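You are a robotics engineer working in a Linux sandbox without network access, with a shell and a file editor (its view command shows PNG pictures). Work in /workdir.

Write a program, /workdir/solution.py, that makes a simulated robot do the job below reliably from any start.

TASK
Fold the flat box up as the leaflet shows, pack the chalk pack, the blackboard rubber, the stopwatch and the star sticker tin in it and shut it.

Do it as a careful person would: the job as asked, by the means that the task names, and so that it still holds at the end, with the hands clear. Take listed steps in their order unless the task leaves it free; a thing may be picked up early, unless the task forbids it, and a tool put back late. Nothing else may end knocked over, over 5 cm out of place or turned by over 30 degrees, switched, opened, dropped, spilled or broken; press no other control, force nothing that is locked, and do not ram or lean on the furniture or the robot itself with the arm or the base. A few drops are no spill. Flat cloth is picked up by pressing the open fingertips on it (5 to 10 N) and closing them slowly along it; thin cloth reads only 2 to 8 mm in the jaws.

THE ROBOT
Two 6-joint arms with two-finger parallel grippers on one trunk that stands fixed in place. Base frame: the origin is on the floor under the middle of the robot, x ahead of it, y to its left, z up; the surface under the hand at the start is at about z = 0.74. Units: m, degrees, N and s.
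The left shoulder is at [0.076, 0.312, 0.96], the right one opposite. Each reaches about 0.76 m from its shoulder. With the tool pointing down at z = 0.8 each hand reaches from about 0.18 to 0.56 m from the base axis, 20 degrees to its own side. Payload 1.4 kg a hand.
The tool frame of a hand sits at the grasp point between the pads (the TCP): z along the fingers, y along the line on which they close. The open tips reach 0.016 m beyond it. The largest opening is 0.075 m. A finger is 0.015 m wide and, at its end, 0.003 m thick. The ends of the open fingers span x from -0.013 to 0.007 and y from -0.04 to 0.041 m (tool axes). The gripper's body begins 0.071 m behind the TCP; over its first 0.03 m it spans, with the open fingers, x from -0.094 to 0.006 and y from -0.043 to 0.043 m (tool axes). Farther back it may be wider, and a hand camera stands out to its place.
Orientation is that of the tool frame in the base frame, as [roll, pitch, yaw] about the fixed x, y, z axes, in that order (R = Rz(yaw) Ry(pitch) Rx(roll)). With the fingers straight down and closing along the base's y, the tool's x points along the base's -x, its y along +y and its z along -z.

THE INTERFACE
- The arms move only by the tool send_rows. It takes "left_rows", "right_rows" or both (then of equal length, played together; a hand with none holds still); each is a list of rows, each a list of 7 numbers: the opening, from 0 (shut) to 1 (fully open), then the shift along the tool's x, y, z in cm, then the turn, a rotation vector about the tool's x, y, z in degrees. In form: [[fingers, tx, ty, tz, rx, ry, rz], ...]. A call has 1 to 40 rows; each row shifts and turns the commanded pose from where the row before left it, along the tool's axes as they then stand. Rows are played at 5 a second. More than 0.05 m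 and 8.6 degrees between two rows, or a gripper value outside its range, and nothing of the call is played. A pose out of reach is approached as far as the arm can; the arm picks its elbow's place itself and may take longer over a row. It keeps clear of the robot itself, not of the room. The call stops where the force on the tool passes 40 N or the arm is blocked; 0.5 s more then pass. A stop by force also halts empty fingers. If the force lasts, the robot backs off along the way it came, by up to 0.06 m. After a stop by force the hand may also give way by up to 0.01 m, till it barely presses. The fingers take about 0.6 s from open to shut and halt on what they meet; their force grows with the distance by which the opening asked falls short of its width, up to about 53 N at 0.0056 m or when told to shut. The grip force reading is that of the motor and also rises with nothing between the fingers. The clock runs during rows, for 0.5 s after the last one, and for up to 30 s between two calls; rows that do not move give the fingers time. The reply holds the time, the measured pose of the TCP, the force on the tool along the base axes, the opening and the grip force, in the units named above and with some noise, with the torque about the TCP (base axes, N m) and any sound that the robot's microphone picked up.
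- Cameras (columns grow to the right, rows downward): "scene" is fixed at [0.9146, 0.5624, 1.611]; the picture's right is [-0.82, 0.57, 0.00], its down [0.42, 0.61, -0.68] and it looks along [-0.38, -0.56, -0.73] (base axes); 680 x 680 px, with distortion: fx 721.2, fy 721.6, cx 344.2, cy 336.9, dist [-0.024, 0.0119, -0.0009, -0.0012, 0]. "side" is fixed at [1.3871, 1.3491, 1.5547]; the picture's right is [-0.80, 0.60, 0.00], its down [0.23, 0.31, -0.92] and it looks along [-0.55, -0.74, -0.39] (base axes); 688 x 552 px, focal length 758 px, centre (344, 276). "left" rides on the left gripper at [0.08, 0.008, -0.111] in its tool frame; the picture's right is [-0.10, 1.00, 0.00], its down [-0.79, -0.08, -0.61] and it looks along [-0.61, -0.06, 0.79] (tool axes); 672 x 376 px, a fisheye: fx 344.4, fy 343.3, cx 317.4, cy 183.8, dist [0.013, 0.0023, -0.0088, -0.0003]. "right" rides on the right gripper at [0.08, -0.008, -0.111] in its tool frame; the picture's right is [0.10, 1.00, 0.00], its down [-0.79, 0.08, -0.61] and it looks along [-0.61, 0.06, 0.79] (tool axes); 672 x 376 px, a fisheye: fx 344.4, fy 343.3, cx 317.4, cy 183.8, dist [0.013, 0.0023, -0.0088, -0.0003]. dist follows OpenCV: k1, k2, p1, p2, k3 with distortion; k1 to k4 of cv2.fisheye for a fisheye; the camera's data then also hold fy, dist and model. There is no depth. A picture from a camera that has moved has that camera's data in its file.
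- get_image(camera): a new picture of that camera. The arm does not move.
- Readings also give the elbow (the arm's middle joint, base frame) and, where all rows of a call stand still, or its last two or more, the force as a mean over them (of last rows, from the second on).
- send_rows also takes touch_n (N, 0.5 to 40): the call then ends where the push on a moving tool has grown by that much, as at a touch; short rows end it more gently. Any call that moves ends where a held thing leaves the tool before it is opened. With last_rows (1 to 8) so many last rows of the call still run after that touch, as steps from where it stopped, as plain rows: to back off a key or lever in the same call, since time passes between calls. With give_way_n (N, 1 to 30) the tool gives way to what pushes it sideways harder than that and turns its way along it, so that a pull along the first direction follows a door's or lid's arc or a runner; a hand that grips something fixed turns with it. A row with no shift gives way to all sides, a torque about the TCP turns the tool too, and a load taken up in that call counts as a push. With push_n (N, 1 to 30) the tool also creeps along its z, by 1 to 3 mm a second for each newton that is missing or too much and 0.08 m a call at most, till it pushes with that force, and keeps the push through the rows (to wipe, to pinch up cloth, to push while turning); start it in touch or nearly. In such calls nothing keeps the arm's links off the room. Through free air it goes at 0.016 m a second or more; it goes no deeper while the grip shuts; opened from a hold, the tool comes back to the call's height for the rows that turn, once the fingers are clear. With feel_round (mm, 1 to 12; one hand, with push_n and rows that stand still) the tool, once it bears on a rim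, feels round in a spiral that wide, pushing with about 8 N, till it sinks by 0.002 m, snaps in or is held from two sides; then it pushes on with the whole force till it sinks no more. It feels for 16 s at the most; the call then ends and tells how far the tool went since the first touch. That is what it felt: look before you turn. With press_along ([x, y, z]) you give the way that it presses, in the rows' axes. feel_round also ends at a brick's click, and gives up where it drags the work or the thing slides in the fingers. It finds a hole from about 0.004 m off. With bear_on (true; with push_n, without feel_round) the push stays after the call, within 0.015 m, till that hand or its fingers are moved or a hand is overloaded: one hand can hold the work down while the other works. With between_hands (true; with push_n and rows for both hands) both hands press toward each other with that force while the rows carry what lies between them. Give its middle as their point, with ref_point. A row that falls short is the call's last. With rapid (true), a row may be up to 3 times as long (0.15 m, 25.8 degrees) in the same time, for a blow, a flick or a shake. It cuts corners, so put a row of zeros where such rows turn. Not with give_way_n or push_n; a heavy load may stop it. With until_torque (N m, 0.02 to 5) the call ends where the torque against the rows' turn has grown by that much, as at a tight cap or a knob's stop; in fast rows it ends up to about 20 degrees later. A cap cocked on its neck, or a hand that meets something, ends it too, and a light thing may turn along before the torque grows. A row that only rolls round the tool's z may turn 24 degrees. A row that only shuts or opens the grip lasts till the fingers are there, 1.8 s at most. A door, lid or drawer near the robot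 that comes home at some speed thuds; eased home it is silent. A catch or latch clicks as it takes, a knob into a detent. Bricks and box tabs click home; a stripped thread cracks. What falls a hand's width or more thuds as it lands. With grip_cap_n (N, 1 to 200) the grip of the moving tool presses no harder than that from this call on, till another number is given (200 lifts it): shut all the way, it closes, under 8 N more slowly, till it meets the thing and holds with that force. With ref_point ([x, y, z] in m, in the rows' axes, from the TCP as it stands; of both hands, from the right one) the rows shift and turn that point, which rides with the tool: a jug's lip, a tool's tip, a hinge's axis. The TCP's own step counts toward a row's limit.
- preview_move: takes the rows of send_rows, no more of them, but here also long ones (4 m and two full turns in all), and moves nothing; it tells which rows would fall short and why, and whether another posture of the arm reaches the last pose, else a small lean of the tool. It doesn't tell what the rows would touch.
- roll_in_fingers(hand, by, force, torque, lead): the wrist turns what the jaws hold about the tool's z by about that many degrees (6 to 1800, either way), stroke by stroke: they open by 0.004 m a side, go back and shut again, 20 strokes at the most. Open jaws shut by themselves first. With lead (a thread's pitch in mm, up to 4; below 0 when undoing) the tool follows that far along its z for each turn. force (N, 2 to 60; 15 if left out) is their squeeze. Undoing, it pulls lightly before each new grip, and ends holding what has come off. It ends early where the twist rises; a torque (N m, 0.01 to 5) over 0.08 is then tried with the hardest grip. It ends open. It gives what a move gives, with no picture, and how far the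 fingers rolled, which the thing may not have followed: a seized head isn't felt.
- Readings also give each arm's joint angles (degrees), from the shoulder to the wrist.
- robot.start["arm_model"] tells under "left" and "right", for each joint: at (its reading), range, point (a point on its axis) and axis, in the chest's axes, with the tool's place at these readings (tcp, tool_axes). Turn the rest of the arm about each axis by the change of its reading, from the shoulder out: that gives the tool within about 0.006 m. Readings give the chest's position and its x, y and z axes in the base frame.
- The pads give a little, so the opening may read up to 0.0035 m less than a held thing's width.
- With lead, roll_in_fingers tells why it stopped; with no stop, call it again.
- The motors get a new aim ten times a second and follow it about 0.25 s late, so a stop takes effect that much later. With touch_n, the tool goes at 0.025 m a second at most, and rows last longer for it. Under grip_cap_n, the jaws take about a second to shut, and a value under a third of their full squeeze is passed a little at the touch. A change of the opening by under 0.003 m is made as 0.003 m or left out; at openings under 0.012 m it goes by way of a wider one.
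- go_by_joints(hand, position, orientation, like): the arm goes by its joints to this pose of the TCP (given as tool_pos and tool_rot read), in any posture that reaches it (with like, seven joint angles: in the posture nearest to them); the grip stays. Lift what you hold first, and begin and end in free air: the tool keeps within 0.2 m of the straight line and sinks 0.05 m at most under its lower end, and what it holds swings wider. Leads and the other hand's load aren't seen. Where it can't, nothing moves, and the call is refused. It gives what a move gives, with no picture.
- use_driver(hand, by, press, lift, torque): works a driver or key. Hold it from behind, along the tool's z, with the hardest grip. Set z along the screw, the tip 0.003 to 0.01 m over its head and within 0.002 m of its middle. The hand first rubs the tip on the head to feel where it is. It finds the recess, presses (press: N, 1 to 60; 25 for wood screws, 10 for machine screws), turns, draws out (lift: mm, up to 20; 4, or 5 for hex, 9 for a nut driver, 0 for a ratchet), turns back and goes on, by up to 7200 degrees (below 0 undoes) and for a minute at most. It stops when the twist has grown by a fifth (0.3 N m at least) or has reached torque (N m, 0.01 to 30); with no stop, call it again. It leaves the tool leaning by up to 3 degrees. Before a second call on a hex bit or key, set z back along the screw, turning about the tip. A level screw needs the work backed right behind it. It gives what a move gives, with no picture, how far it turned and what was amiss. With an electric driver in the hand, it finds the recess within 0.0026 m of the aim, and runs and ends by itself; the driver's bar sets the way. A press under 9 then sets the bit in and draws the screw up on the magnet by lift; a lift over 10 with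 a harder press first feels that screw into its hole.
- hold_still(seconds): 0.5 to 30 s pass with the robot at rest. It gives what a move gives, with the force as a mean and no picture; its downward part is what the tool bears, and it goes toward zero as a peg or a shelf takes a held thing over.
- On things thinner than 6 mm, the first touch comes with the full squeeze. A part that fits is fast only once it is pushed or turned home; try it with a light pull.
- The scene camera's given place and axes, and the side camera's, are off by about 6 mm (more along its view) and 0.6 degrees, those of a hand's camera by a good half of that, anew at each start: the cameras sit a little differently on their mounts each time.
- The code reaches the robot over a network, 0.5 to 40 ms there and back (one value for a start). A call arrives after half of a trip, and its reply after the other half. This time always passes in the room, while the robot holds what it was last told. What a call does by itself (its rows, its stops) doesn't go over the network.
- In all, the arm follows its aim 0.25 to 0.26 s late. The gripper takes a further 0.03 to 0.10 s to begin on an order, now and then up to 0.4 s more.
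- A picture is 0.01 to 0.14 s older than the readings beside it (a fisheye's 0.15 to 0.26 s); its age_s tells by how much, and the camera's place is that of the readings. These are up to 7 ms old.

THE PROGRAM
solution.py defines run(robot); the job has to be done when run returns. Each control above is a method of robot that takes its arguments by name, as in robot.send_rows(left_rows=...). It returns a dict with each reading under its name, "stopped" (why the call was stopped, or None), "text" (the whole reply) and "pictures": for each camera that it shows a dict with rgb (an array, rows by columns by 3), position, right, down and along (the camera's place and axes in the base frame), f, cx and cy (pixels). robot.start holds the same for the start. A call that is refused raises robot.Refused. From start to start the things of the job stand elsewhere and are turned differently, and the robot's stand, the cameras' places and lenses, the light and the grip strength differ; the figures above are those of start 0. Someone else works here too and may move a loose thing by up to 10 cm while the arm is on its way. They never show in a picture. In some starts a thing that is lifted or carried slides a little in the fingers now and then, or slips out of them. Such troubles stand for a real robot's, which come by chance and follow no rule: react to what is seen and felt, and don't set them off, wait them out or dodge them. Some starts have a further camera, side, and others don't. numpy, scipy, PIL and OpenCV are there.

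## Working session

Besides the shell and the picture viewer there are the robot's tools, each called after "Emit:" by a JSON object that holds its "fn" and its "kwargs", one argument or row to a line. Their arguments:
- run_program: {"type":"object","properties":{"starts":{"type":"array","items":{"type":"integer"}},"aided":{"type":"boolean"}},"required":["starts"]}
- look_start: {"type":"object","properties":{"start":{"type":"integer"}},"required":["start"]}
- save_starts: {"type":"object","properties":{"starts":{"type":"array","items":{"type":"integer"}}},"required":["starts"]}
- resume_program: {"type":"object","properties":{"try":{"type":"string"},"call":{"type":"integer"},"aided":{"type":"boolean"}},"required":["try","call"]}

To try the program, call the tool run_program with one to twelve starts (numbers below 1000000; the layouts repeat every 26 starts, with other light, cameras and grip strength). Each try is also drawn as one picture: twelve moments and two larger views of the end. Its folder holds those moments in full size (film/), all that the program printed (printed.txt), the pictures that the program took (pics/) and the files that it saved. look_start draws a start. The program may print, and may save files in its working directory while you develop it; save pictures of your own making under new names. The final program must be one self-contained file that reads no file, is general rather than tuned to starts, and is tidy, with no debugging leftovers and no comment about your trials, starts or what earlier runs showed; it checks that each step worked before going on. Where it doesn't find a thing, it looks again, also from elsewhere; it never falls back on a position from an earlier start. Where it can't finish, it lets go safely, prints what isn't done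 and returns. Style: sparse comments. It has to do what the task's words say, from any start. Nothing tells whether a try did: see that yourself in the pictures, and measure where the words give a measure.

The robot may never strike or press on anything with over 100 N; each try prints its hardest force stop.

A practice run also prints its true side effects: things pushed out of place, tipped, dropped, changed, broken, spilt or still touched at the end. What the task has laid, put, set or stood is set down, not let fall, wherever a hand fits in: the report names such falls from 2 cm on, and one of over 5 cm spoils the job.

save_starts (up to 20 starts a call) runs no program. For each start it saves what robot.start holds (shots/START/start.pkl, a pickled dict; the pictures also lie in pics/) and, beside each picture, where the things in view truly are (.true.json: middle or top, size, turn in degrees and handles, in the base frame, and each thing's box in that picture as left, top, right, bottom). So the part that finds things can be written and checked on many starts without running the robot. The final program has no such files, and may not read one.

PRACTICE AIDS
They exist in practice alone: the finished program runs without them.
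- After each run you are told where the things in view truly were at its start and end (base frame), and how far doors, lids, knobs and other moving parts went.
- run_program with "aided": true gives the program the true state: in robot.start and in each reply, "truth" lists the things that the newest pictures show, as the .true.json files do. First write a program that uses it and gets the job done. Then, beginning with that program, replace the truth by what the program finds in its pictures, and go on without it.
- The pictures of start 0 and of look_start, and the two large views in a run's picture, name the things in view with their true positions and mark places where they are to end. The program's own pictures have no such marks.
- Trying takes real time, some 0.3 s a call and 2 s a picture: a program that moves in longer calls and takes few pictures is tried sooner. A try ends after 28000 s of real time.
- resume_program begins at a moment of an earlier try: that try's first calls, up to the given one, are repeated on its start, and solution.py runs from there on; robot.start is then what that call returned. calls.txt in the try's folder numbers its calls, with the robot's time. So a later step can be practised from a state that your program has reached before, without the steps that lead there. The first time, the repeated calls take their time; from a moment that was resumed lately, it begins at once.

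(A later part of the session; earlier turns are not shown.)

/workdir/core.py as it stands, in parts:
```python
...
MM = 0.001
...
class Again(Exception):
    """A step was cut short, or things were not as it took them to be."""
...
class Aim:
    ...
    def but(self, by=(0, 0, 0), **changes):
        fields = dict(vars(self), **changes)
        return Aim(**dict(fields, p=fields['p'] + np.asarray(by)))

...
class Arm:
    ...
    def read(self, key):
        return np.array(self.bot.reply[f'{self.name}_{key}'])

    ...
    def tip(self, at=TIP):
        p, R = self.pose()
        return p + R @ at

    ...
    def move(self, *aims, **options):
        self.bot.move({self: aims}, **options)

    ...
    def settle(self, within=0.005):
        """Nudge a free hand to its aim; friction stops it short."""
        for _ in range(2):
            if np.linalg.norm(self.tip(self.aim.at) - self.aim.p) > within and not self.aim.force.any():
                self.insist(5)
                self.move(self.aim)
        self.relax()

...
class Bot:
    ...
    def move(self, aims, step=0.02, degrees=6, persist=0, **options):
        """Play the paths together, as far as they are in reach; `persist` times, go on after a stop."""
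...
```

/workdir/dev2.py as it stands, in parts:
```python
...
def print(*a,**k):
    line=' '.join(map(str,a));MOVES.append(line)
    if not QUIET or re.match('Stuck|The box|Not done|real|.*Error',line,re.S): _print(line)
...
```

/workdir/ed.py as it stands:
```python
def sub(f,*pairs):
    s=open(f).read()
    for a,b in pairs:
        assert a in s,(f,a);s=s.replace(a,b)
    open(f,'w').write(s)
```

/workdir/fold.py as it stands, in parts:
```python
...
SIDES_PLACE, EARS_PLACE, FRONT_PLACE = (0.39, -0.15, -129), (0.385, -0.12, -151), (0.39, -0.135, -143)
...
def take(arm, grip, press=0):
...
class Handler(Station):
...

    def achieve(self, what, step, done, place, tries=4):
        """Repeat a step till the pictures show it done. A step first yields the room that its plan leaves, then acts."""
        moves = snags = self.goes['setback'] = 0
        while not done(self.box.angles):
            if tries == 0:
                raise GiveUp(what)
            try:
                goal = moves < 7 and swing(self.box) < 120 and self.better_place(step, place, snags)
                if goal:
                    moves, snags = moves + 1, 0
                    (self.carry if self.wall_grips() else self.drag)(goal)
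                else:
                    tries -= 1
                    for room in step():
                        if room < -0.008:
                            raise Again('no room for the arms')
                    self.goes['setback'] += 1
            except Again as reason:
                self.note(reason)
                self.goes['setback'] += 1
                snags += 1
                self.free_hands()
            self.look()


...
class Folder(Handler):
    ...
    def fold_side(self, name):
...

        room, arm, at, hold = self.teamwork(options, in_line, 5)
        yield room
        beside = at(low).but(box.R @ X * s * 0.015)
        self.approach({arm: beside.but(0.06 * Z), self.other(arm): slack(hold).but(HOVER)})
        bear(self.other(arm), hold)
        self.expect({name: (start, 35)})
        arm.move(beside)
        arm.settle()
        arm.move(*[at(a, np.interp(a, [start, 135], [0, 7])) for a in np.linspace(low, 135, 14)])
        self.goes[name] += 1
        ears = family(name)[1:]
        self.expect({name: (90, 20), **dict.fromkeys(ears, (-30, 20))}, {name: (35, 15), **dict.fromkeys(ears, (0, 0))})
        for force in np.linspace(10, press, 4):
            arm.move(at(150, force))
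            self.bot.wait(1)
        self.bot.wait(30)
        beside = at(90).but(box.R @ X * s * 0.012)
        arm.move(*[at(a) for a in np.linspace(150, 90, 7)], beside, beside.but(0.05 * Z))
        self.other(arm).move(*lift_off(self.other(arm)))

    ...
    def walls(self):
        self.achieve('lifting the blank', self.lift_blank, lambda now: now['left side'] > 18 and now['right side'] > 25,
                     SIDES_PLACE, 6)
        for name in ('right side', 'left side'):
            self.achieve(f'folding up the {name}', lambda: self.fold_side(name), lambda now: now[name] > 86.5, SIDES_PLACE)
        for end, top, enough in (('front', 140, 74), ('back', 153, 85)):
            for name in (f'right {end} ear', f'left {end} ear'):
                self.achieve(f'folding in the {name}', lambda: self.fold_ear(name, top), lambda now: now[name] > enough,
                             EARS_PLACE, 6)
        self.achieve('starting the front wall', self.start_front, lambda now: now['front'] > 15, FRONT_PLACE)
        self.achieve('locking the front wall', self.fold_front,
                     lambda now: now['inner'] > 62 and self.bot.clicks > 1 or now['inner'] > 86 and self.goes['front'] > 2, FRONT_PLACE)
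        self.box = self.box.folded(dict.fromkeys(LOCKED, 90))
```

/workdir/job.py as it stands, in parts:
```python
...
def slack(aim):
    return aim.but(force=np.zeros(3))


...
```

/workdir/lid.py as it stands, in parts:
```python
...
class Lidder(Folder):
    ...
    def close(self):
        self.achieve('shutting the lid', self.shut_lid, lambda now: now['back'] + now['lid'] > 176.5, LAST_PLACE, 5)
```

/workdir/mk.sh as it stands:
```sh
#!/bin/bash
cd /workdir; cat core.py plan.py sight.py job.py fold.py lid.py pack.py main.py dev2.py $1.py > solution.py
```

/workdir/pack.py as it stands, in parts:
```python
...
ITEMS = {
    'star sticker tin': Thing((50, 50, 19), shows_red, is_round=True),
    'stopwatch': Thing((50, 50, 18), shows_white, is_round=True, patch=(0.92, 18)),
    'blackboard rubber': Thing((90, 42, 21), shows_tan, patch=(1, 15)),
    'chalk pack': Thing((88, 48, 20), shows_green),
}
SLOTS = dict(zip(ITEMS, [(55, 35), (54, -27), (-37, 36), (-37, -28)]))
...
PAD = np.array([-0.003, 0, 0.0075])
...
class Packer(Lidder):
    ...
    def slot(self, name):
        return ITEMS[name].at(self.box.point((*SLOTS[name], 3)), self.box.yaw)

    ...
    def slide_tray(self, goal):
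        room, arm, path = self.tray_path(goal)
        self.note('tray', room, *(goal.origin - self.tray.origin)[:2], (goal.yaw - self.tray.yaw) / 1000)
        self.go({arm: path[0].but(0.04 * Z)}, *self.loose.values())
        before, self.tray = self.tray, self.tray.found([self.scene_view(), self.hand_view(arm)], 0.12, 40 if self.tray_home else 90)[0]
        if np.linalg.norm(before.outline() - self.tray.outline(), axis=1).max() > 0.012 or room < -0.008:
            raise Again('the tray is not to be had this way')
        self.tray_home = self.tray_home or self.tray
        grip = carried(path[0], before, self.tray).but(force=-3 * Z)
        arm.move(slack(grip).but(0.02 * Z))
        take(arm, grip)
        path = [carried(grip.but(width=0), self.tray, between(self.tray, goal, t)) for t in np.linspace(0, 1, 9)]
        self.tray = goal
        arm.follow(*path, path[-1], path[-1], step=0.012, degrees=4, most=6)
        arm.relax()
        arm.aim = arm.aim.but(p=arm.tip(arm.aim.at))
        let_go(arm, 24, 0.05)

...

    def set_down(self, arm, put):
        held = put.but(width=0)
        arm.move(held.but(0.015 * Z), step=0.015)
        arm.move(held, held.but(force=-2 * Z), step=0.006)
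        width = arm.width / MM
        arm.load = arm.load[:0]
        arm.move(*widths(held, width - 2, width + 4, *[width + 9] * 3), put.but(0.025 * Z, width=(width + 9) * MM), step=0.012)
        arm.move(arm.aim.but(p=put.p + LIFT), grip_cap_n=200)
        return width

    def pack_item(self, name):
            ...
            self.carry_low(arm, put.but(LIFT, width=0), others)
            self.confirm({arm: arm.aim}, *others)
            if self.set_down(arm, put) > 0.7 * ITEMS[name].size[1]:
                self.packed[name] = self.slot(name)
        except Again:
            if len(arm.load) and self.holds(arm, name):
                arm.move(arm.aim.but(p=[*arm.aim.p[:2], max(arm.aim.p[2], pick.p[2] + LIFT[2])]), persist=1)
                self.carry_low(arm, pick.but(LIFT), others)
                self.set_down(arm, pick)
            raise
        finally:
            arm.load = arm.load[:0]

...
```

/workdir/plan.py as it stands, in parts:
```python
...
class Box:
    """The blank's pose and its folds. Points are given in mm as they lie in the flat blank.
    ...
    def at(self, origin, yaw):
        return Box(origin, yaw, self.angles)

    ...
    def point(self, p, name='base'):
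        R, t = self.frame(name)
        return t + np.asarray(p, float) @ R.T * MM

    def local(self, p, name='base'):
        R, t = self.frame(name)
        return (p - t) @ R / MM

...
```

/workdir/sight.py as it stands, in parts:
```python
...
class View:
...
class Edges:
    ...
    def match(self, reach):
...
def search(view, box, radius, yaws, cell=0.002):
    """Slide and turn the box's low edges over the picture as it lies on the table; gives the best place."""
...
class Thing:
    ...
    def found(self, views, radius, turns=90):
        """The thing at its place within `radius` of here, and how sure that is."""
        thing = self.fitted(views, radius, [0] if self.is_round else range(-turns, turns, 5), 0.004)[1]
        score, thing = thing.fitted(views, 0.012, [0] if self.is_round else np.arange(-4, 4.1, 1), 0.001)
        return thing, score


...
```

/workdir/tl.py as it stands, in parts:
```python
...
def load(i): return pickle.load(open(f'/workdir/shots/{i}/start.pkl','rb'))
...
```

View /tmp/v.png

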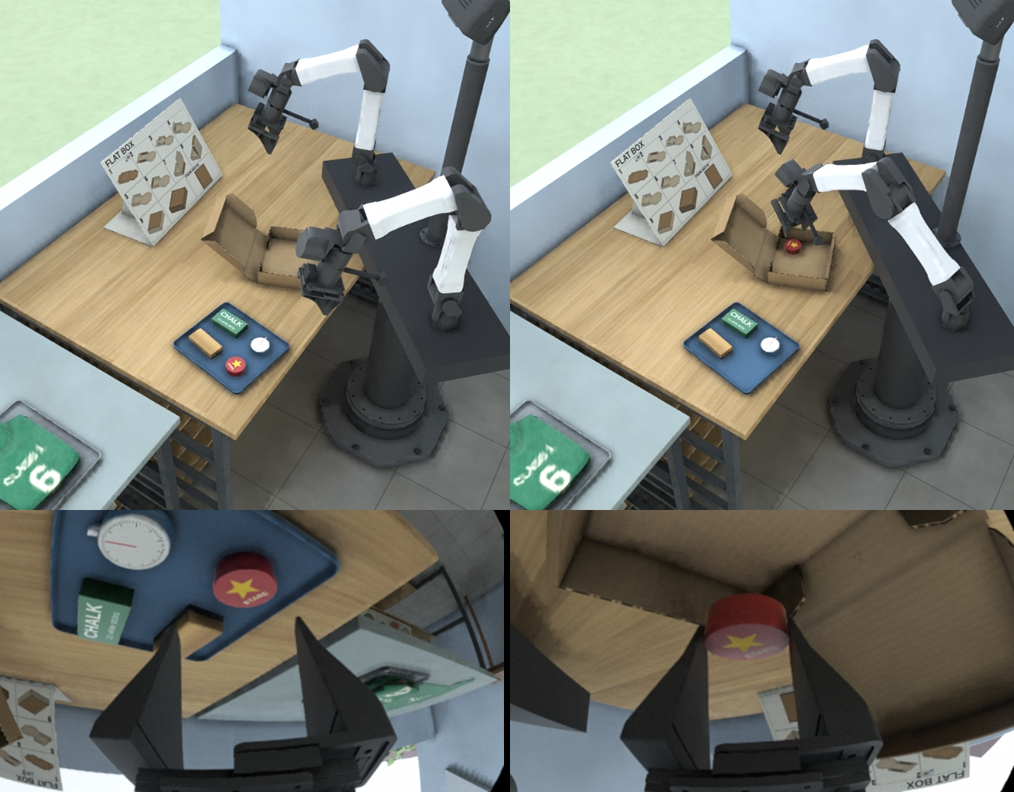

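```bash
cd /workdir/runs/093_start81/pics && python -c "
from PIL import Image
a=Image.open('921_scene.png').crop((180,350,440,560)).resize((676,546));b=Image.open('927_left.png');c=Image.open('942_scene.png').crop((180,350,440,560)).resize((676,546));d=Image.open('955_left.png')
im=Image.new('RGB',(1352,922));im.paste(a,(0,0));im.paste(c,(680,0));im.paste(b,(0,546));im.paste(d,(680,546));im.resize((1014,692)).save('/tmp/v.png')"; cat 927_left.json | head -c 600
```

```text
{"position": [0.5056, 0.1182, 0.9453], "right": [-0.9964, 0.0841, -0.0105], "down": [0.0599, 0.7864, 0.6148], "along": [0.0599, 0.612, -0.7886], "f": 344.4, "cx": 317.4, "cy": 183.8, "fy": 343.3, "dist": [0.013, 0.0023, -0.0088, -0.0003], "model": "fisheye", "age_s": 0.202}
```

View /tmp/v.png

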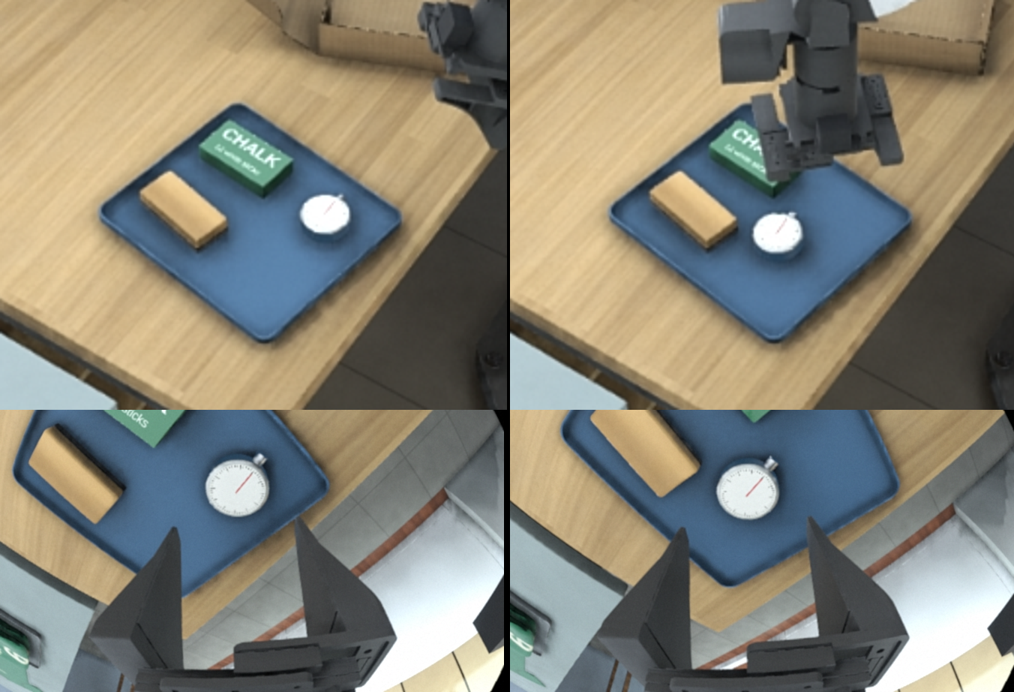

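```bash
cd /workdir && python - <<'E'
import glob,re
P=[];S=[]
for f in sorted(glob.glob('runs/09[023]_*/moves.txt')+glob.glob('runs/088_*/moves.txt')):
    L=open(f).read().split('\n')
    i0=[i for i,l in enumerate(L) if l.startswith('packing the star')]
    if not i0: continue
    L=L[i0[0]:]
    for i,l in enumerate(L):
        if re.match(r'    (star sticker tin|stopwatch|blackboard rubber|chalk pack) \d+ \d+$',l):
            rows=[]
            for m in L[i+1:i+22]:
                if m.startswith('  look') or m.startswith('packing'): break
                g=re.search(r'\|[lr] \((-?\d+),(-?\d+),(-?\d+)\)(?:e\((-?\d+),(-?\d+),(-?\d+)\))? F\S+ w(\d+)',m)
                if g: rows.append([int(x or 0) for x in g.groups()])
            pk=[r for r in rows if r[2]<35 and abs(r[0])>110]; st=[r for r in rows if r[2]<40 and abs(r[0])<100]
            if pk: P.append((pk[0][5],[r[5] for r in pk],f[5:17]))
            if len(st)>1: S.append((st[1][2],st[1][5],f[5:17],l.strip()))
from collections import Counter
print(sorted(Counter(p[0] for p in P).items()));print([p for p in P if p[0]>4])
print(sorted(Counter(s[0] for s in S).items()));print(sorted(Counter(s[1] for s in S).items()),[s for s in S if s[1]>4])
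E
sed -n '/^class Thing/,/^TRAY/p' sight.py
```

```text
[(-4, 2), (-3, 1), (-2, 2), (-1, 2), (0, 106), (5, 1), (9, 1)]
[(5, [5, 0, 0], '092_start61/'), (9, [9, 9, 8, 8], '093_start81/')]
[(11, 2), (12, 3), (13, 4), (14, 9), (15, 11), (16, 4), (17, 7), (18, 18), (19, 9), (20, 8), (21, 6), (22, 12), (23, 7), (24, 3), (25, 4), (26, 1)]
[(-4, 1), (-3, 1), (0, 85), (2, 2), (3, 1), (4, 2), (5, 8), (6, 4), (7, 3), (8, 1)] [(23, 5, '090_start52/', 'star sticker tin 17 28'), (23, 6, '090_start52/', 'stopwatch 14 19'), (22, 5, '090_start52/', 'blackboard rubber 12 19'), (22, 5, '090_start62/', 'chalk pack 12 19'), (23, 5, '090_start73/', 'star sticker tin 17 28'), (24, 6, '090_start73/', 'stopwatch 16 28'), (22, 5, '092_start53/', 'chalk pack 12 19'), (23, 6, '092_start58/', 'stopwatch 13 19'), (26, 8, '092_start59/', 'star sticker tin 17 28'), (21, 5, '092_start59/', 'chalk pack 11 0'), (22, 5, '092_start62/', 'chalk pack 11 19'), (22, 5, '093_start90/', 'star sticker tin 17 28'), (24, 6, '093_start90/', 'stopwatch 16 28'), (25, 7, '093_start91/', 'star sticker tin 17 28'), (25, 7, '093_start98/', 'star sticker tin 14 28'), (23, 7, '093_start98/', 'stopwatch 15 10')]
class Thing:
    """An upright block or disc, known by its colour. `origin` is the middle of its underside.

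    `patch` is the coloured part: its share of the width, and the height at which it begins.
    """

    def __init__(self, size, colour, is_round=False, patch=(1, 0)):
        self.size, self.colour, self.is_round, self.patch = np.array(size, float), colour, is_round, patch
        self.origin, self.yaw = TABLE * Z, 0

    def at(self, origin, yaw):
        thing = copy.copy(self)
        thing.origin, thing.yaw = np.array(origin, float), yaw
        return thing

    def point(self, p):
        return self.origin + np.asarray(p, float) @ turn(Z, self.yaw).T * MM

    def outline(self, share=1, bottom=0):
        ring = np.array([heading(a)[:2] for a in range(0, 360, 15)])
        if not self.is_round:
            ring /= np.abs(ring).max(1, keepdims=True)
        return self.point([(*(share * self.size[:2] / 2 * spot), z) for spot in ring for z in (bottom, self.size[2])])

    def distance(self, points):
        p = np.abs((points - self.origin) @ turn(Z, self.yaw) / MM - Z * self.size[2] / 2)
        if self.is_round:
            p = np.stack([np.hypot(p[..., 0], p[..., 1]), 0 * p[..., 0], p[..., 2]], -1)
        return np.linalg.norm(np.maximum(p - self.size / 2, 0), axis=-1) * MM

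    def fitted(self, views, radius, yaws, cell):
        """Where its silhouette best covers its colour, and how well: up to 1, for each view that shows it whole."""
        n, half = round(radius / cell), round((np.hypot(*self.size[:2]) / 2 + 40) * MM / cell)
        height = self.origin[2] + self.size[2] * MM
        grid = table_grid(self.origin[:2] - (n + half) * cell, (2 * (n + half) + 1,) * 2, cell, height)
        charts = [np.nan_to_num(sample(self.colour(view).astype(np.float32), view.project(grid))) for view in views]
        best = -np.inf, self
        for yaw in yaws:
            points, total = self.at(self.origin, self.yaw + yaw).outline(*self.patch), 0
            for view, chart in zip(views, charts):
                eye = view.pose[0]
                shadow = eye + (points - eye) * ((eye[2] - height) / (eye[2] - points[:, 2:]))
                hull = cv2.convexHull(np.rint(16 * ((shadow - self.origin)[:, 1::-1] / cell + half)).astype(np.int32))
                shape = cv2.fillConvexPoly(np.zeros((2 * half + 1,) * 2, np.float32), hull, 1, shift=4)
                rim = shape - cv2.GaussianBlur(shape, (0, 0), 0.008 / cell)
                total = total + cv2.matchTemplate(chart, rim / np.abs(rim).sum(), cv2.TM_CCORR)
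            if total.max() > best[0]:
                shift = (np.array(np.unravel_index(total.argmax(), total.shape)) - n) * cell
                best = total.max(), self.at(self.origin + [*shift, 0], self.yaw + yaw)
        return best

    def found(self, views, radius, turns=90):
        """The thing at its place within `radius` of here, and how sure that is."""
        thing = self.fitted(views, radius, [0] if self.is_round else range(-turns, turns, 5), 0.004)[1]
        score, thing = thing.fitted(views, 0.012, [0] if self.is_round else np.arange(-4, 4.1, 1), 0.001)
        return thing, score


TRAY = Thing((240, 210, 12), lambda view: 1.0 * is_blue(view.soft) - view.warm)
```

```bash
cd /workdir && python - <<'E'
from ed import sub
sub('pack.py',
("""        arm.move(slack(grip).but(0.02 * Z))
        take(arm, grip)
""","""        arm.move(slack(grip).but(0.02 * Z))
        arm.move(slack(grip), step=0.003, persist=1)
        take(arm, grip)
"""),
("""        arm.settle()
        pick = pick.but(width=0)
""","""        arm.settle()
        if arm.tip(PAD)[2] > pick.p[2] + 0.006:
            raise Again('the fingers have landed on something')
        pick = pick.but(width=0)
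"""),
("""    def set_down(self, arm, put):
        held = put.but(width=0)
        arm.move(held.but(0.015 * Z), step=0.015)
        arm.move(held, held.but(force=-2 * Z), step=0.006)
        width = arm.width / MM
""","""    def set_down(self, arm, put, may_rest_high=False):
        held = put.but(width=0)
        arm.move(held.but(0.015 * Z), step=0.015)
        arm.move(held, held.but(force=-2 * Z), step=0.006)
        if arm.tip(PAD)[2] > put.p[2] + 0.014 and not may_rest_high:
            raise Again('something is in the way')
        width = arm.width / MM
"""),
("self.set_down(arm, pick)","self.set_down(arm, pick, may_rest_high=True)"))
sub('fold.py',("def achieve(self, what, step, done, place, tries=4):","def achieve(self, what, step, done, place, tries=6):"),
("""lambda now: now['left side'] > 18 and now['right side'] > 25,
                     SIDES_PLACE, 6)""","""lambda now: now['left side'] > 18 and now['right side'] > 25,
                     SIDES_PLACE)"""),
("""lambda now: now[name] > enough,
                             EARS_PLACE, 6)""","""lambda now: now[name] > enough, EARS_PLACE)"""))
sub('lid.py',("LAST_PLACE, 5)","LAST_PLACE)"))
E
cat lg6.py | head -30; sed -n 1,60p sight.py
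```

```text
import sys,pickle,time
exec(''.join(open(f'/workdir/{f}.py').read() for f in('core','plan','sight')))
I=lambda v:'('+','.join('%d'%round(x) for x in v)+')'
def mkview(l,p,b):
    l=dict(l[0],rgb=cv2.imdecode(l[1],1)) if 0 else l
    v=View(l);v.pose=p
    return v.hidden_by(*b) if b is not None else v
def views_of(e): return [mkview(dict(l,rgb=cv2.imdecode(im,1)),p,b) for (l,im,p),b in zip(e['views'],e['balls'])]
def box_of(t): return Box(*t[1:])
if __name__=='__main__':
    L=pickle.load(open(f'runs/{sys.argv[1]}/log.pkl','rb'));seen=set()
    for e in L:
        if e['n']<int(sys.argv[2]) or e['n'] in seen: continue
        seen.add(e['n']);V=views_of(e);P=box_of(e['prior']);T=box_of(e['truth'])
        for k in {0,len(V)-1}:
            t0=time.time();s,b=search(V[k],P,.25,range(-50,51,2));t1=time.time()
            r=track([V[k]],b,e['doubts']);r2=track([V[k]],b,{'back':15,'lid':12,'tuck':25})
            print(e['n'],len(V),k,'score %.1f'%s,I(T.local(b.origin)[:2]),round(wrap(b.yaw-T.yaw)),'share %.2f %.2f'%(r[2],r2[2]),I([r2[0].angles[a] for a in('back','lid','tuck')]),I([T.angles[a] for a in('back','lid','tuck')]),'%.0fs'%(t1-t0))


# ---------------------------------------------------------------- seeing the box

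HALF_OUTLINES = {
    'side': [(150.8, -83), (150.8, 83)],
    'front ear': [(149.5, -84), (149, -125), (139, -142), (104.5, -142), (104.5, -86)],
    'back ear': [(104.5, 86), (104.5, 138.5), (140, 138.5), (149, 122), (149.5, 84)],
    'wing': [(99, 142), (117.5, 154), (137.8, 186), (137.8, 274), (99, 289)],
    'front': [(102, -88), (102, -135)],
    'inner': [(98.5, -143), (96.5, -190.5), (75, -190.5), (39, -193), (0, -190.5)],
    'back': [(102, 88), (102, 135)],
    'tuck': [(92, 300), (82, 338.5), (0, 338.5)],
}
NAMES = list(PANELS)
EXTENTS = np.array([PANELS[name][3] for name in NAMES], float)


def _edges():
    """Short pieces of the blank's cut edges and creases: panel, the panel hinged there, middle, way along, way out."""
    lines = [('base', 'base', (s * 41, -79.5), (s * 72, -79.5)) for s in (-1, 1)]
    for name, (parent, out, distance, (x0, x1, y0, y1)) in PANELS.items():
        if parent:
            ends = [(out[0] * distance, y) for y in (y0, y1)] if out[0] else [(x, out[1] * distance) for x in (x0, x1)]
            lines.append((parent, name, *ends))
    for part, half in HALF_OUTLINES.items():
        for s, side in ((-1, 'left'), (1, 'right')):
            name = part if part in PANELS else f'{side} {part}'
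            lines += [(name, None, (s * a[0], a[1]), (s * b[0], b[1])) for a, b in zip(half, half[1:])]
    pieces = []
    for name, hinged, a, b in lines:
        a, b = np.array([*a, MID]), np.array([*b, MID])
        n = max(1, round(np.linalg.norm(b - a) / 14))
        out = np.cross(unit(b - a), Z)
        out *= np.sign(out[:2] @ (a[:2] - EXTENTS[NAMES.index(name)].reshape(2, 2).mean(1))) * (hinged is None)
        pieces += [(NAMES.index(name), NAMES.index(hinged or name), a + (b - a) * (i + 0.5) / n, unit(b - a), out)
                   for i in range(n)]
    beside_slots = [piece[2][1] == -86.5 and 32 < abs(piece[2][0]) < 80 for piece in pieces]
    return (np.array(column)[~np.array(beside_slots)] for column in zip(*pieces))


OWNER, HINGED, SPOTS, TANGENTS, OUTWARD = _edges()
IS_CUT = OUTWARD.any(1)
PITCH = 0.5  # mm between the samples of a profile across an edge


def panel_frames(box):
    return tuple(np.array(part) for part in zip(*(box.frame(name) for name in NAMES)))


def family(name):
    return [name] + [kin for child in NAMES if PANELS[child][0] == name for kin in family(child)]


def belongs(names):
    return np.isin(OWNER, [NAMES.index(name) for name in names])


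def edge_points(box, names=NAMES):
    R, t = panel_frames(box)
```

```bash
cd /workdir && export OMP_NUM_THREADS=1 OPENBLAS_NUM_THREADS=1 && cat > inbox.py <<'E'
import sys,pickle,re,glob
exec(''.join(open(f'/workdir/{f}.py').read() for f in('core','plan','sight','job','fold','lid','pack')))
def mk(l,im,p):
    v=View(dict(l,rgb=cv2.imdecode(im,1)));v.pose=p;return v
for run in sorted(glob.glob('runs/09[23]_*')):
    txt=open(run+'/moves.txt').read().split('\n');L=pickle.load(open(run+'/log.pkl','rb'));out=[]
    names=list(ITEMS)
    for k,name in enumerate(names):
        nxt='packing the '+names[k+1] if k<3 else 'shutting the lid'
        i=[j for j,l in enumerate(txt) if l.startswith(nxt)][0]
        n=int(re.search(r'#(\d+)',txt[i-1])[1]);e=[e for e in L if e['n']<=n]
        e=e[-1];box=Box(*e['prior'][1:]);slot=ITEMS[name].at(box.point((*SLOTS[name],3)),box.yaw);res=[]
        for l,im,p in e['views'][1:]:
            if np.linalg.norm(p[0]-slot.origin)<.26:
                t,s=slot.found([mk(l,im,p)],.03,15);d=box.local(t.origin)-box.local(slot.origin);res.append('%.2f(%d,%d)'%(s,*d[:2]))
        out.append(' '.join(res) or '-')
    print(run[5:],' | '.join(out))
E
python inbox.py
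```

```text
092_start53 0.82(4,7) | 0.90(-7,3) | 0.49(12,-2) | 0.75(-3,-1)
092_start58 0.87(0,0) | 0.89(-2,-1) | 0.63(-3,0) | 0.91(0,-1)
092_start59 0.85(9,8) | 0.88(-4,3) | 0.67(-2,-1) | 0.91(3,0)
092_start61 0.79(1,1) | 0.88(-2,0) | 0.29(6,21) | 0.83(-5,-1)
092_start62 0.87(6,4) | 0.89(-3,0) | 0.65(8,-4) | 0.80(0,-4)
092_start74 0.91(3,1) | 0.91(-1,0) | 0.61(13,-3) | 0.82(-4,-1)
092_start76 0.87(2,0) | 0.90(-4,3) | 0.58(10,-2) | 0.90(3,-2)
092_start89 0.86(3,1) | 0.88(-5,2) | 0.63(0,0) | 0.80(0,-1)
093_start80 0.83(0,-1) | 0.93(-1,1) | 0.54(7,-1) | 0.90(-4,-1)
093_start81 0.83(5,3) | 0.92(-3,0) | 0.35(14,-1) | 0.75(-1,0)
093_start82 0.79(4,0) | 0.88(4,4) | 0.54(4,-1) | 0.89(-5,-3)
093_start86 0.86(4,1) | 0.89(-1,0) | 0.55(0,-2) | 0.91(5,-2)
093_start90 0.87(2,2) | 0.90(0,5) | 0.54(6,-2) | 0.92(1,-4)
093_start91 0.82(5,0) | 0.84(7,-12) | 0.54(2,-2) | 0.90(2,-3)
093_start92 0.81(2,3) | 0.92(-4,4) | 0.50(0,0) | 0.91(-1,0)
093_start98 0.88(5,4) | 0.89(-1,-1) | 0.33(12,18) | 0.71(5,-2)
```

```bash
cd /workdir && export OMP_NUM_THREADS=1 OPENBLAS_NUM_THREADS=1 && ./mk.sh x4 && python -c "import solution" && cat plan.py
```

```text
# ---------------------------------------------------------------- the box

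TABLE = 0.74


def _panels():
    panels = {
        'base': (None, None, 0, (-101.5, 101.5, -86.5, 86.5)),
        'front': ('base', -Y, 86.5, (-101.5, 101.5, -135.6, -86.5)),
        'top': ('front', -Y, 135.6, (-98.5, 98.5, -142.4, -135.6)),
        'inner': ('top', -Y, 142.4, (-98.5, 98.5, -190.5, -142.4)),
        'back': ('base', Y, 86.5, (-101.5, 101.5, 86.5, 136.1)),
        'lid': ('back', Y, 136.1, (-97.5, 97.5, 136.1, 298.5)),
        'tuck': ('lid', Y, 298.5, (-92, 92, 298.5, 338.5)),
    }
    for s, side in ((-1, 'left'), (1, 'right')):
        def span(a, b):
            return tuple(sorted((s * a, s * b)))
        panels[f'{side} side'] = ('base', s * X, 101.5, span(101.5, 150.8) + (-83.2, 83.2))
        panels[f'{side} front ear'] = (f'{side} side', -Y, 83.2, span(104.5, 150) + (-142, -83.2))
        panels[f'{side} back ear'] = (f'{side} side', Y, 83.2, span(104.5, 150) + (83.2, 138))
        panels[f'{side} wing'] = ('lid', s * X, 97.5, span(97.5, 137.8) + (150, 285))
    return panels


PANELS = _panels()  # parent, way out from the crease, the crease's distance, extent in the flat blank (mm)
MID = 1.4


class Box:
    """The blank's pose and its folds. Points are given in mm as they lie in the flat blank.

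    The front wall's narrow top is taken to be folded as far as the inner wall.
    """

    def __init__(self, origin, yaw, angles=None):
        self.origin, self.yaw = np.array(origin, float), yaw
        self.angles = dict(angles or dict.fromkeys(PANELS, 0.0))
        self.R = turn(Z, yaw)
        self.frames = {'base': (self.R, self.origin)}

    def at(self, origin, yaw):
        return Box(origin, yaw, self.angles)

    def folded(self, angles):
        return Box(self.origin, self.yaw, {**self.angles, **angles})

    def resting_on(self, name):
        """The box tipped over so that this panel lies where it lay in the flat blank."""
        R, t = self.frame(name)
        box = self.folded({})
        box.frames['base'] = self.R @ R.T @ self.R, self.origin + self.R @ R.T @ (self.origin - t)
        return box

    def frame(self, name):
        if name not in self.frames:
            parent, out, distance, _ = PANELS[name]
            R, t = self.frame(parent)
            crease = (out * distance + MID * Z) * MM
            fold = turn(np.cross(out, Z), self.angles['inner' if name == 'top' else name])
            self.frames[name] = R @ fold, t + R @ (crease - fold @ crease)
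        return self.frames[name]

    def point(self, p, name='base'):
        R, t = self.frame(name)
        return t + np.asarray(p, float) @ R.T * MM

    def local(self, p, name='base'):
        R, t = self.frame(name)
        return (p - t) @ R / MM

    def aim(self, p, R, width=0, force=(0, 0, 0), name='base', at=TIP):
        axes = self.frame(name)[0]
        return Aim(self.point(p, name), axes @ R, width * MM, axes @ np.asarray(force, float), at)

    def distance(self, points, skip=()):
        nearest = np.full(points.shape[:-1], 1e3)
        for name, (_, _, _, (x0, x1, y0, y1)) in PANELS.items():
            if name not in skip and self.frame(name)[0][2, 2] < 0.99:
                p = self.local(points, name)
                nearest = np.minimum(nearest, np.linalg.norm(p - np.clip(p, [x0, y0, 0], [x1, y1, 3]), axis=-1))
        return nearest * MM


# ---------------------------------------------------------------- room to move

FINGER_BALLS = np.array([[0, 2, 9, 5], [-14, 3, -3, 5], [0, 3, -5, 6], [-27, 5, -16, 7], [-6, 6, -20, 11], [-43, 8, -30, 10],
                         [-12, 12, -40, 14], [-38, 12, -46, 14], [-60, 11, -45, 12], [-76, 11, -58, 16],
                         [-90, 18, -59, 8], [-2, 19, -54, 9]]) * MM
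HAND_BALLS = np.array([[-72, 22, -78, 25], [-72, -22, -78, 25], [-18, 22, -78, 25], [-18, -22, -78, 25], [-92, 31, -72, 10],
                       [-92, -31, -72, 10], [-44, 0, -120, 33], [88, 0, -121, 18], [40, 0, -117, 12], [-44, 0, -166, 37]]) * MM
LINK_BALLS = {3: np.array([[83, 7, 63, 44], [53, 2, 60, 45], [7, -3, 3, 57], [80, -18, 77, 25]]) * MM,
              2: np.array([[-7, -7, -5, 62], [42, -42, 42, 51], [140, -7, 22, 36], [224, 1, 11, 54]]) * MM,
              1: np.array([[83, -15, -6, 58]]) * MM}
RADII = np.concatenate([FINGER_BALLS, FINGER_BALLS, HAND_BALLS, *LINK_BALLS.values()])[:, 3]
FINGERS, BEHIND_FINGERS, PALM, HAND = slice(0, 24), slice(24, None), slice(24, 38), slice(0, 38)
ABOVE_PADS = [*range(5, 12), *range(17, 34)]


def arm_balls(side, q, width):
    p, R, joints, axes = forward(side, q)
    finger = FINGER_BALLS[:, :3] + width[..., None, None] / 2 * Y
    hand = np.concatenate([finger, finger * [1, -1, 1], HAND_BALLS[:, :3] + 0 * p[..., None, :]], -2)
    balls, across = [p[..., None, :] + hand @ np.swapaxes(R, -1, -2)], axes[..., 1, :]
    for j, link in LINK_BALLS.items():
        along = unit(joints[..., j + 1, :] - joints[..., j, :])
        balls.append(joints[..., [j], :] + link[:, :3] @ np.stack([along, side * across, np.cross(along, across)], -2))
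    return np.concatenate(balls, -2)


class Sweep:
    """An arm at many aims, as balls. The robot guards itself by the commanded pose, so that one is kept too."""

    def __init__(self, arm, aims):
        p, tcp, R, width, force = (np.array([getattr(aim, name) for aim in aims])
                                   for name in ('p', 'tcp', 'R', 'width', 'force'))
        q, margin = inverse(arm.side, tcp, R)
        commanded = arm.motor_joints(q) + push_torques(arm.side, q, p, force) / STIFFNESS
        self.balls, self.commanded = arm_balls(arm.side, q, width), arm_balls(arm.side, commanded, width)
        self.load = tcp[:, None] + arm.load @ np.swapaxes(R, 1, 2)
        x, y, z = np.moveaxis(self.commanded[:, :-3], -1, 0)
        beam = np.hypot(np.maximum(x - 0.164, 0), np.maximum(z - 0.852, 0))
        post = np.hypot(np.maximum(np.hypot(x - 0.063, np.abs(y) - 0.298) - 0.056, 0), np.maximum(z - 1.02, 0))
        body = (np.minimum(beam, post) - RADII[:-3]).min(-1) - 0.005
        table = (self.balls[..., 2] - RADII)[:, BEHIND_FINGERS].min(-1) - TABLE
        limits = np.degrees(np.minimum(commanded - LOW, HIGH - commanded).min(-1))
        joints = np.min([margin + 8, limits, 152 - np.degrees(commanded[:, 2])], 0) * 0.002
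        self.room = np.min([body, table, joints, (self.balls[..., 1] - RADII).min(-1) - arm.wall], 0)

    def gap_to(self, other):
        gap = np.inf
        for ours, others in ((self.balls, other.balls), (self.commanded, other.commanded)):
            ours = ours.astype(np.float32)
            own_squares = (ours ** 2).sum(-1)[..., None]
            for theirs in others.astype(np.float32):
                squares = own_squares + (theirs ** 2).sum(-1) - 2 * ours @ theirs.T
                gap = np.minimum(gap, ((np.sqrt(np.abs(squares)) - RADII.astype(np.float32)).min(-1) - RADII).min(-1))
        return gap

    def gap_from(self, obstacle, part=HAND, **options):
        gaps = obstacle.distance(np.concatenate([self.balls[:, part], self.load], 1), **options)
        return (gaps - np.r_[RADII[part], np.zeros(self.load.shape[1])]).min(-1)


class Grown:
    def __init__(self, thing, by):
        self.thing, self.by = thing, by

    def distance(self, points):
        return self.thing.distance(points) - self.by


def joint_line(arm, start, goal):
    q0, q1 = (inverse(arm.side, aim.tcp, aim.R)[0] for aim in (start, goal))
    n = int(np.degrees(np.abs(q1 - q0) * [1.4, 1.4, 1.4, 1, 1, 1]).max() / 7) + 1
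    p, R = forward(arm.side, q0 + (q1 - q0) * np.linspace(0, 1, n + 1)[:, None])[:2]
    return [Aim(*pose, goal.width, at=np.zeros(3)) for pose in zip(p, R)]


def parking(arm):
    base = np.array([0.06, 0.3 * arm.side, 0])
    turns = -arm.side * np.array([-25, 5, 35, 60])
    return [Aim(np.maximum(base + reach * heading(a), [0, arm.wall + 0.115, 0.93]), attitude(a + 180, 20, a + 180), arm.aim.width)
            for a, reach in zip(turns, (0.31, 0.31, 0.33, 0.38))]


def shortfall(room, tight_start, tight_end):
    """How far a path comes too near to things, allowing for ends that are meant to be near them."""
    need, ramp = np.full(len(room), 0.015), 0.003 * np.arange(len(room)) - 0.004
    if tight_start:
        need = np.minimum(need, room[0] + ramp)
    if tight_end:
        need = np.minimum(need, room[-1] + ramp[::-1])
    return max(0, (need - room).max())


def air_around(sweep, obstacles, berth=0):
    return np.min([sweep.room + 0.007 - berth / 2, sweep.balls[:, FINGERS, 2].min(-1) - TABLE - 0.02]
                  + [sweep.gap_from(thing) for thing in obstacles], 0)


def detours(arm, ends, obstacles, chance):
    """Some free poses not far from the ends of a way."""
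    q = chance.choice([inverse(arm.side, aim.tcp, aim.R)[0] for aim in ends], 200) + chance.normal(0, 0.25, (200, 6))
    aims = [Aim(p, R, arm.aim.width, at=np.zeros(3)) for p, R in zip(*forward(arm.side, q)[:2])]
    return [aim for aim, room in zip(aims, air_around(Sweep(arm, aims), obstacles)) if room > 0.025][:8]


def travel(bot, goals, obstacles, berth, chance=None):
    """Take one or both hands to their goals through free air; the other one steps aside if it has to."""
    arms = bot.left, bot.right
    stops = [[arm.aim, goals.get(arm, arm.aim)] + parking(arm) for arm in arms]
    for arm, own in zip(arms, stops):
        own += [aim.but(Z * (0.93 - aim.p[2])) for aim in own[:2] if aim.p[2] < 0.9]
        if chance:
            own += detours(arm, own[:2], obstacles, chance)
        if arm.busy:
            del own[1:]
    still = [[Sweep(arm, [aim]) for aim in own] for arm, own in zip(arms, stops)]
    lines = {}

    def cost(k, a, b, other):
        if (k, a, b) not in lines:
            line = joint_line(arms[k], stops[k][a], stops[k][b])
            sweep = Sweep(arms[k], line)
            lines[k, a, b] = line, sweep, air_around(sweep, obstacles, berth)
        line, sweep, room = lines[k, a, b]
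        gap = sweep.gap_to(still[1 - k][other]) - berth
        begins = a == 0 and (other == 0 or other == 1 and arms[1 - k] not in goals)
        ends = b == 1 and (arms[1 - k].busy or other == 1 and arms[1 - k] in goals)
        return 4 + len(line) + (chance.uniform(0, 10) if chance else 0) + 1e4 * max(shortfall(room, a < 2, b < 2), shortfall(gap, begins, ends))

    queue, seen = [(0, (0, 0), [])], set()
    while queue:
        total, state, legs = heapq.heappop(queue)
        if total > 220:
            return False
        if all(at == 1 or arm not in goals for arm, at in zip(arms, state)):
            break
        if state not in seen:
            seen.add(state)
            for k in (0, 1):
                for b in range(1, len(stops[k])):
                    after = (b, state[1]) if k == 0 else (state[0], b)
                    if after not in seen:
                        heapq.heappush(queue, (total + cost(k, state[k], b, state[1 - k]), after, legs + [(k, state[k], b)]))
    for k, a, b in legs:
        line = lines[k, a, b][0]
        try:
            arms[k].move(*line[1:], step=0.045, degrees=8)
        except Short:
            reached = np.argmin([np.linalg.norm(aim.p - arms[k].aim.tcp) for aim in line])
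            arms[k].move(*line[reached::-1][1:] or line[:1], step=0.045, degrees=8)
            raise
        arms[k].aim = stops[k][b].but(force=np.zeros(3))
    return True
```

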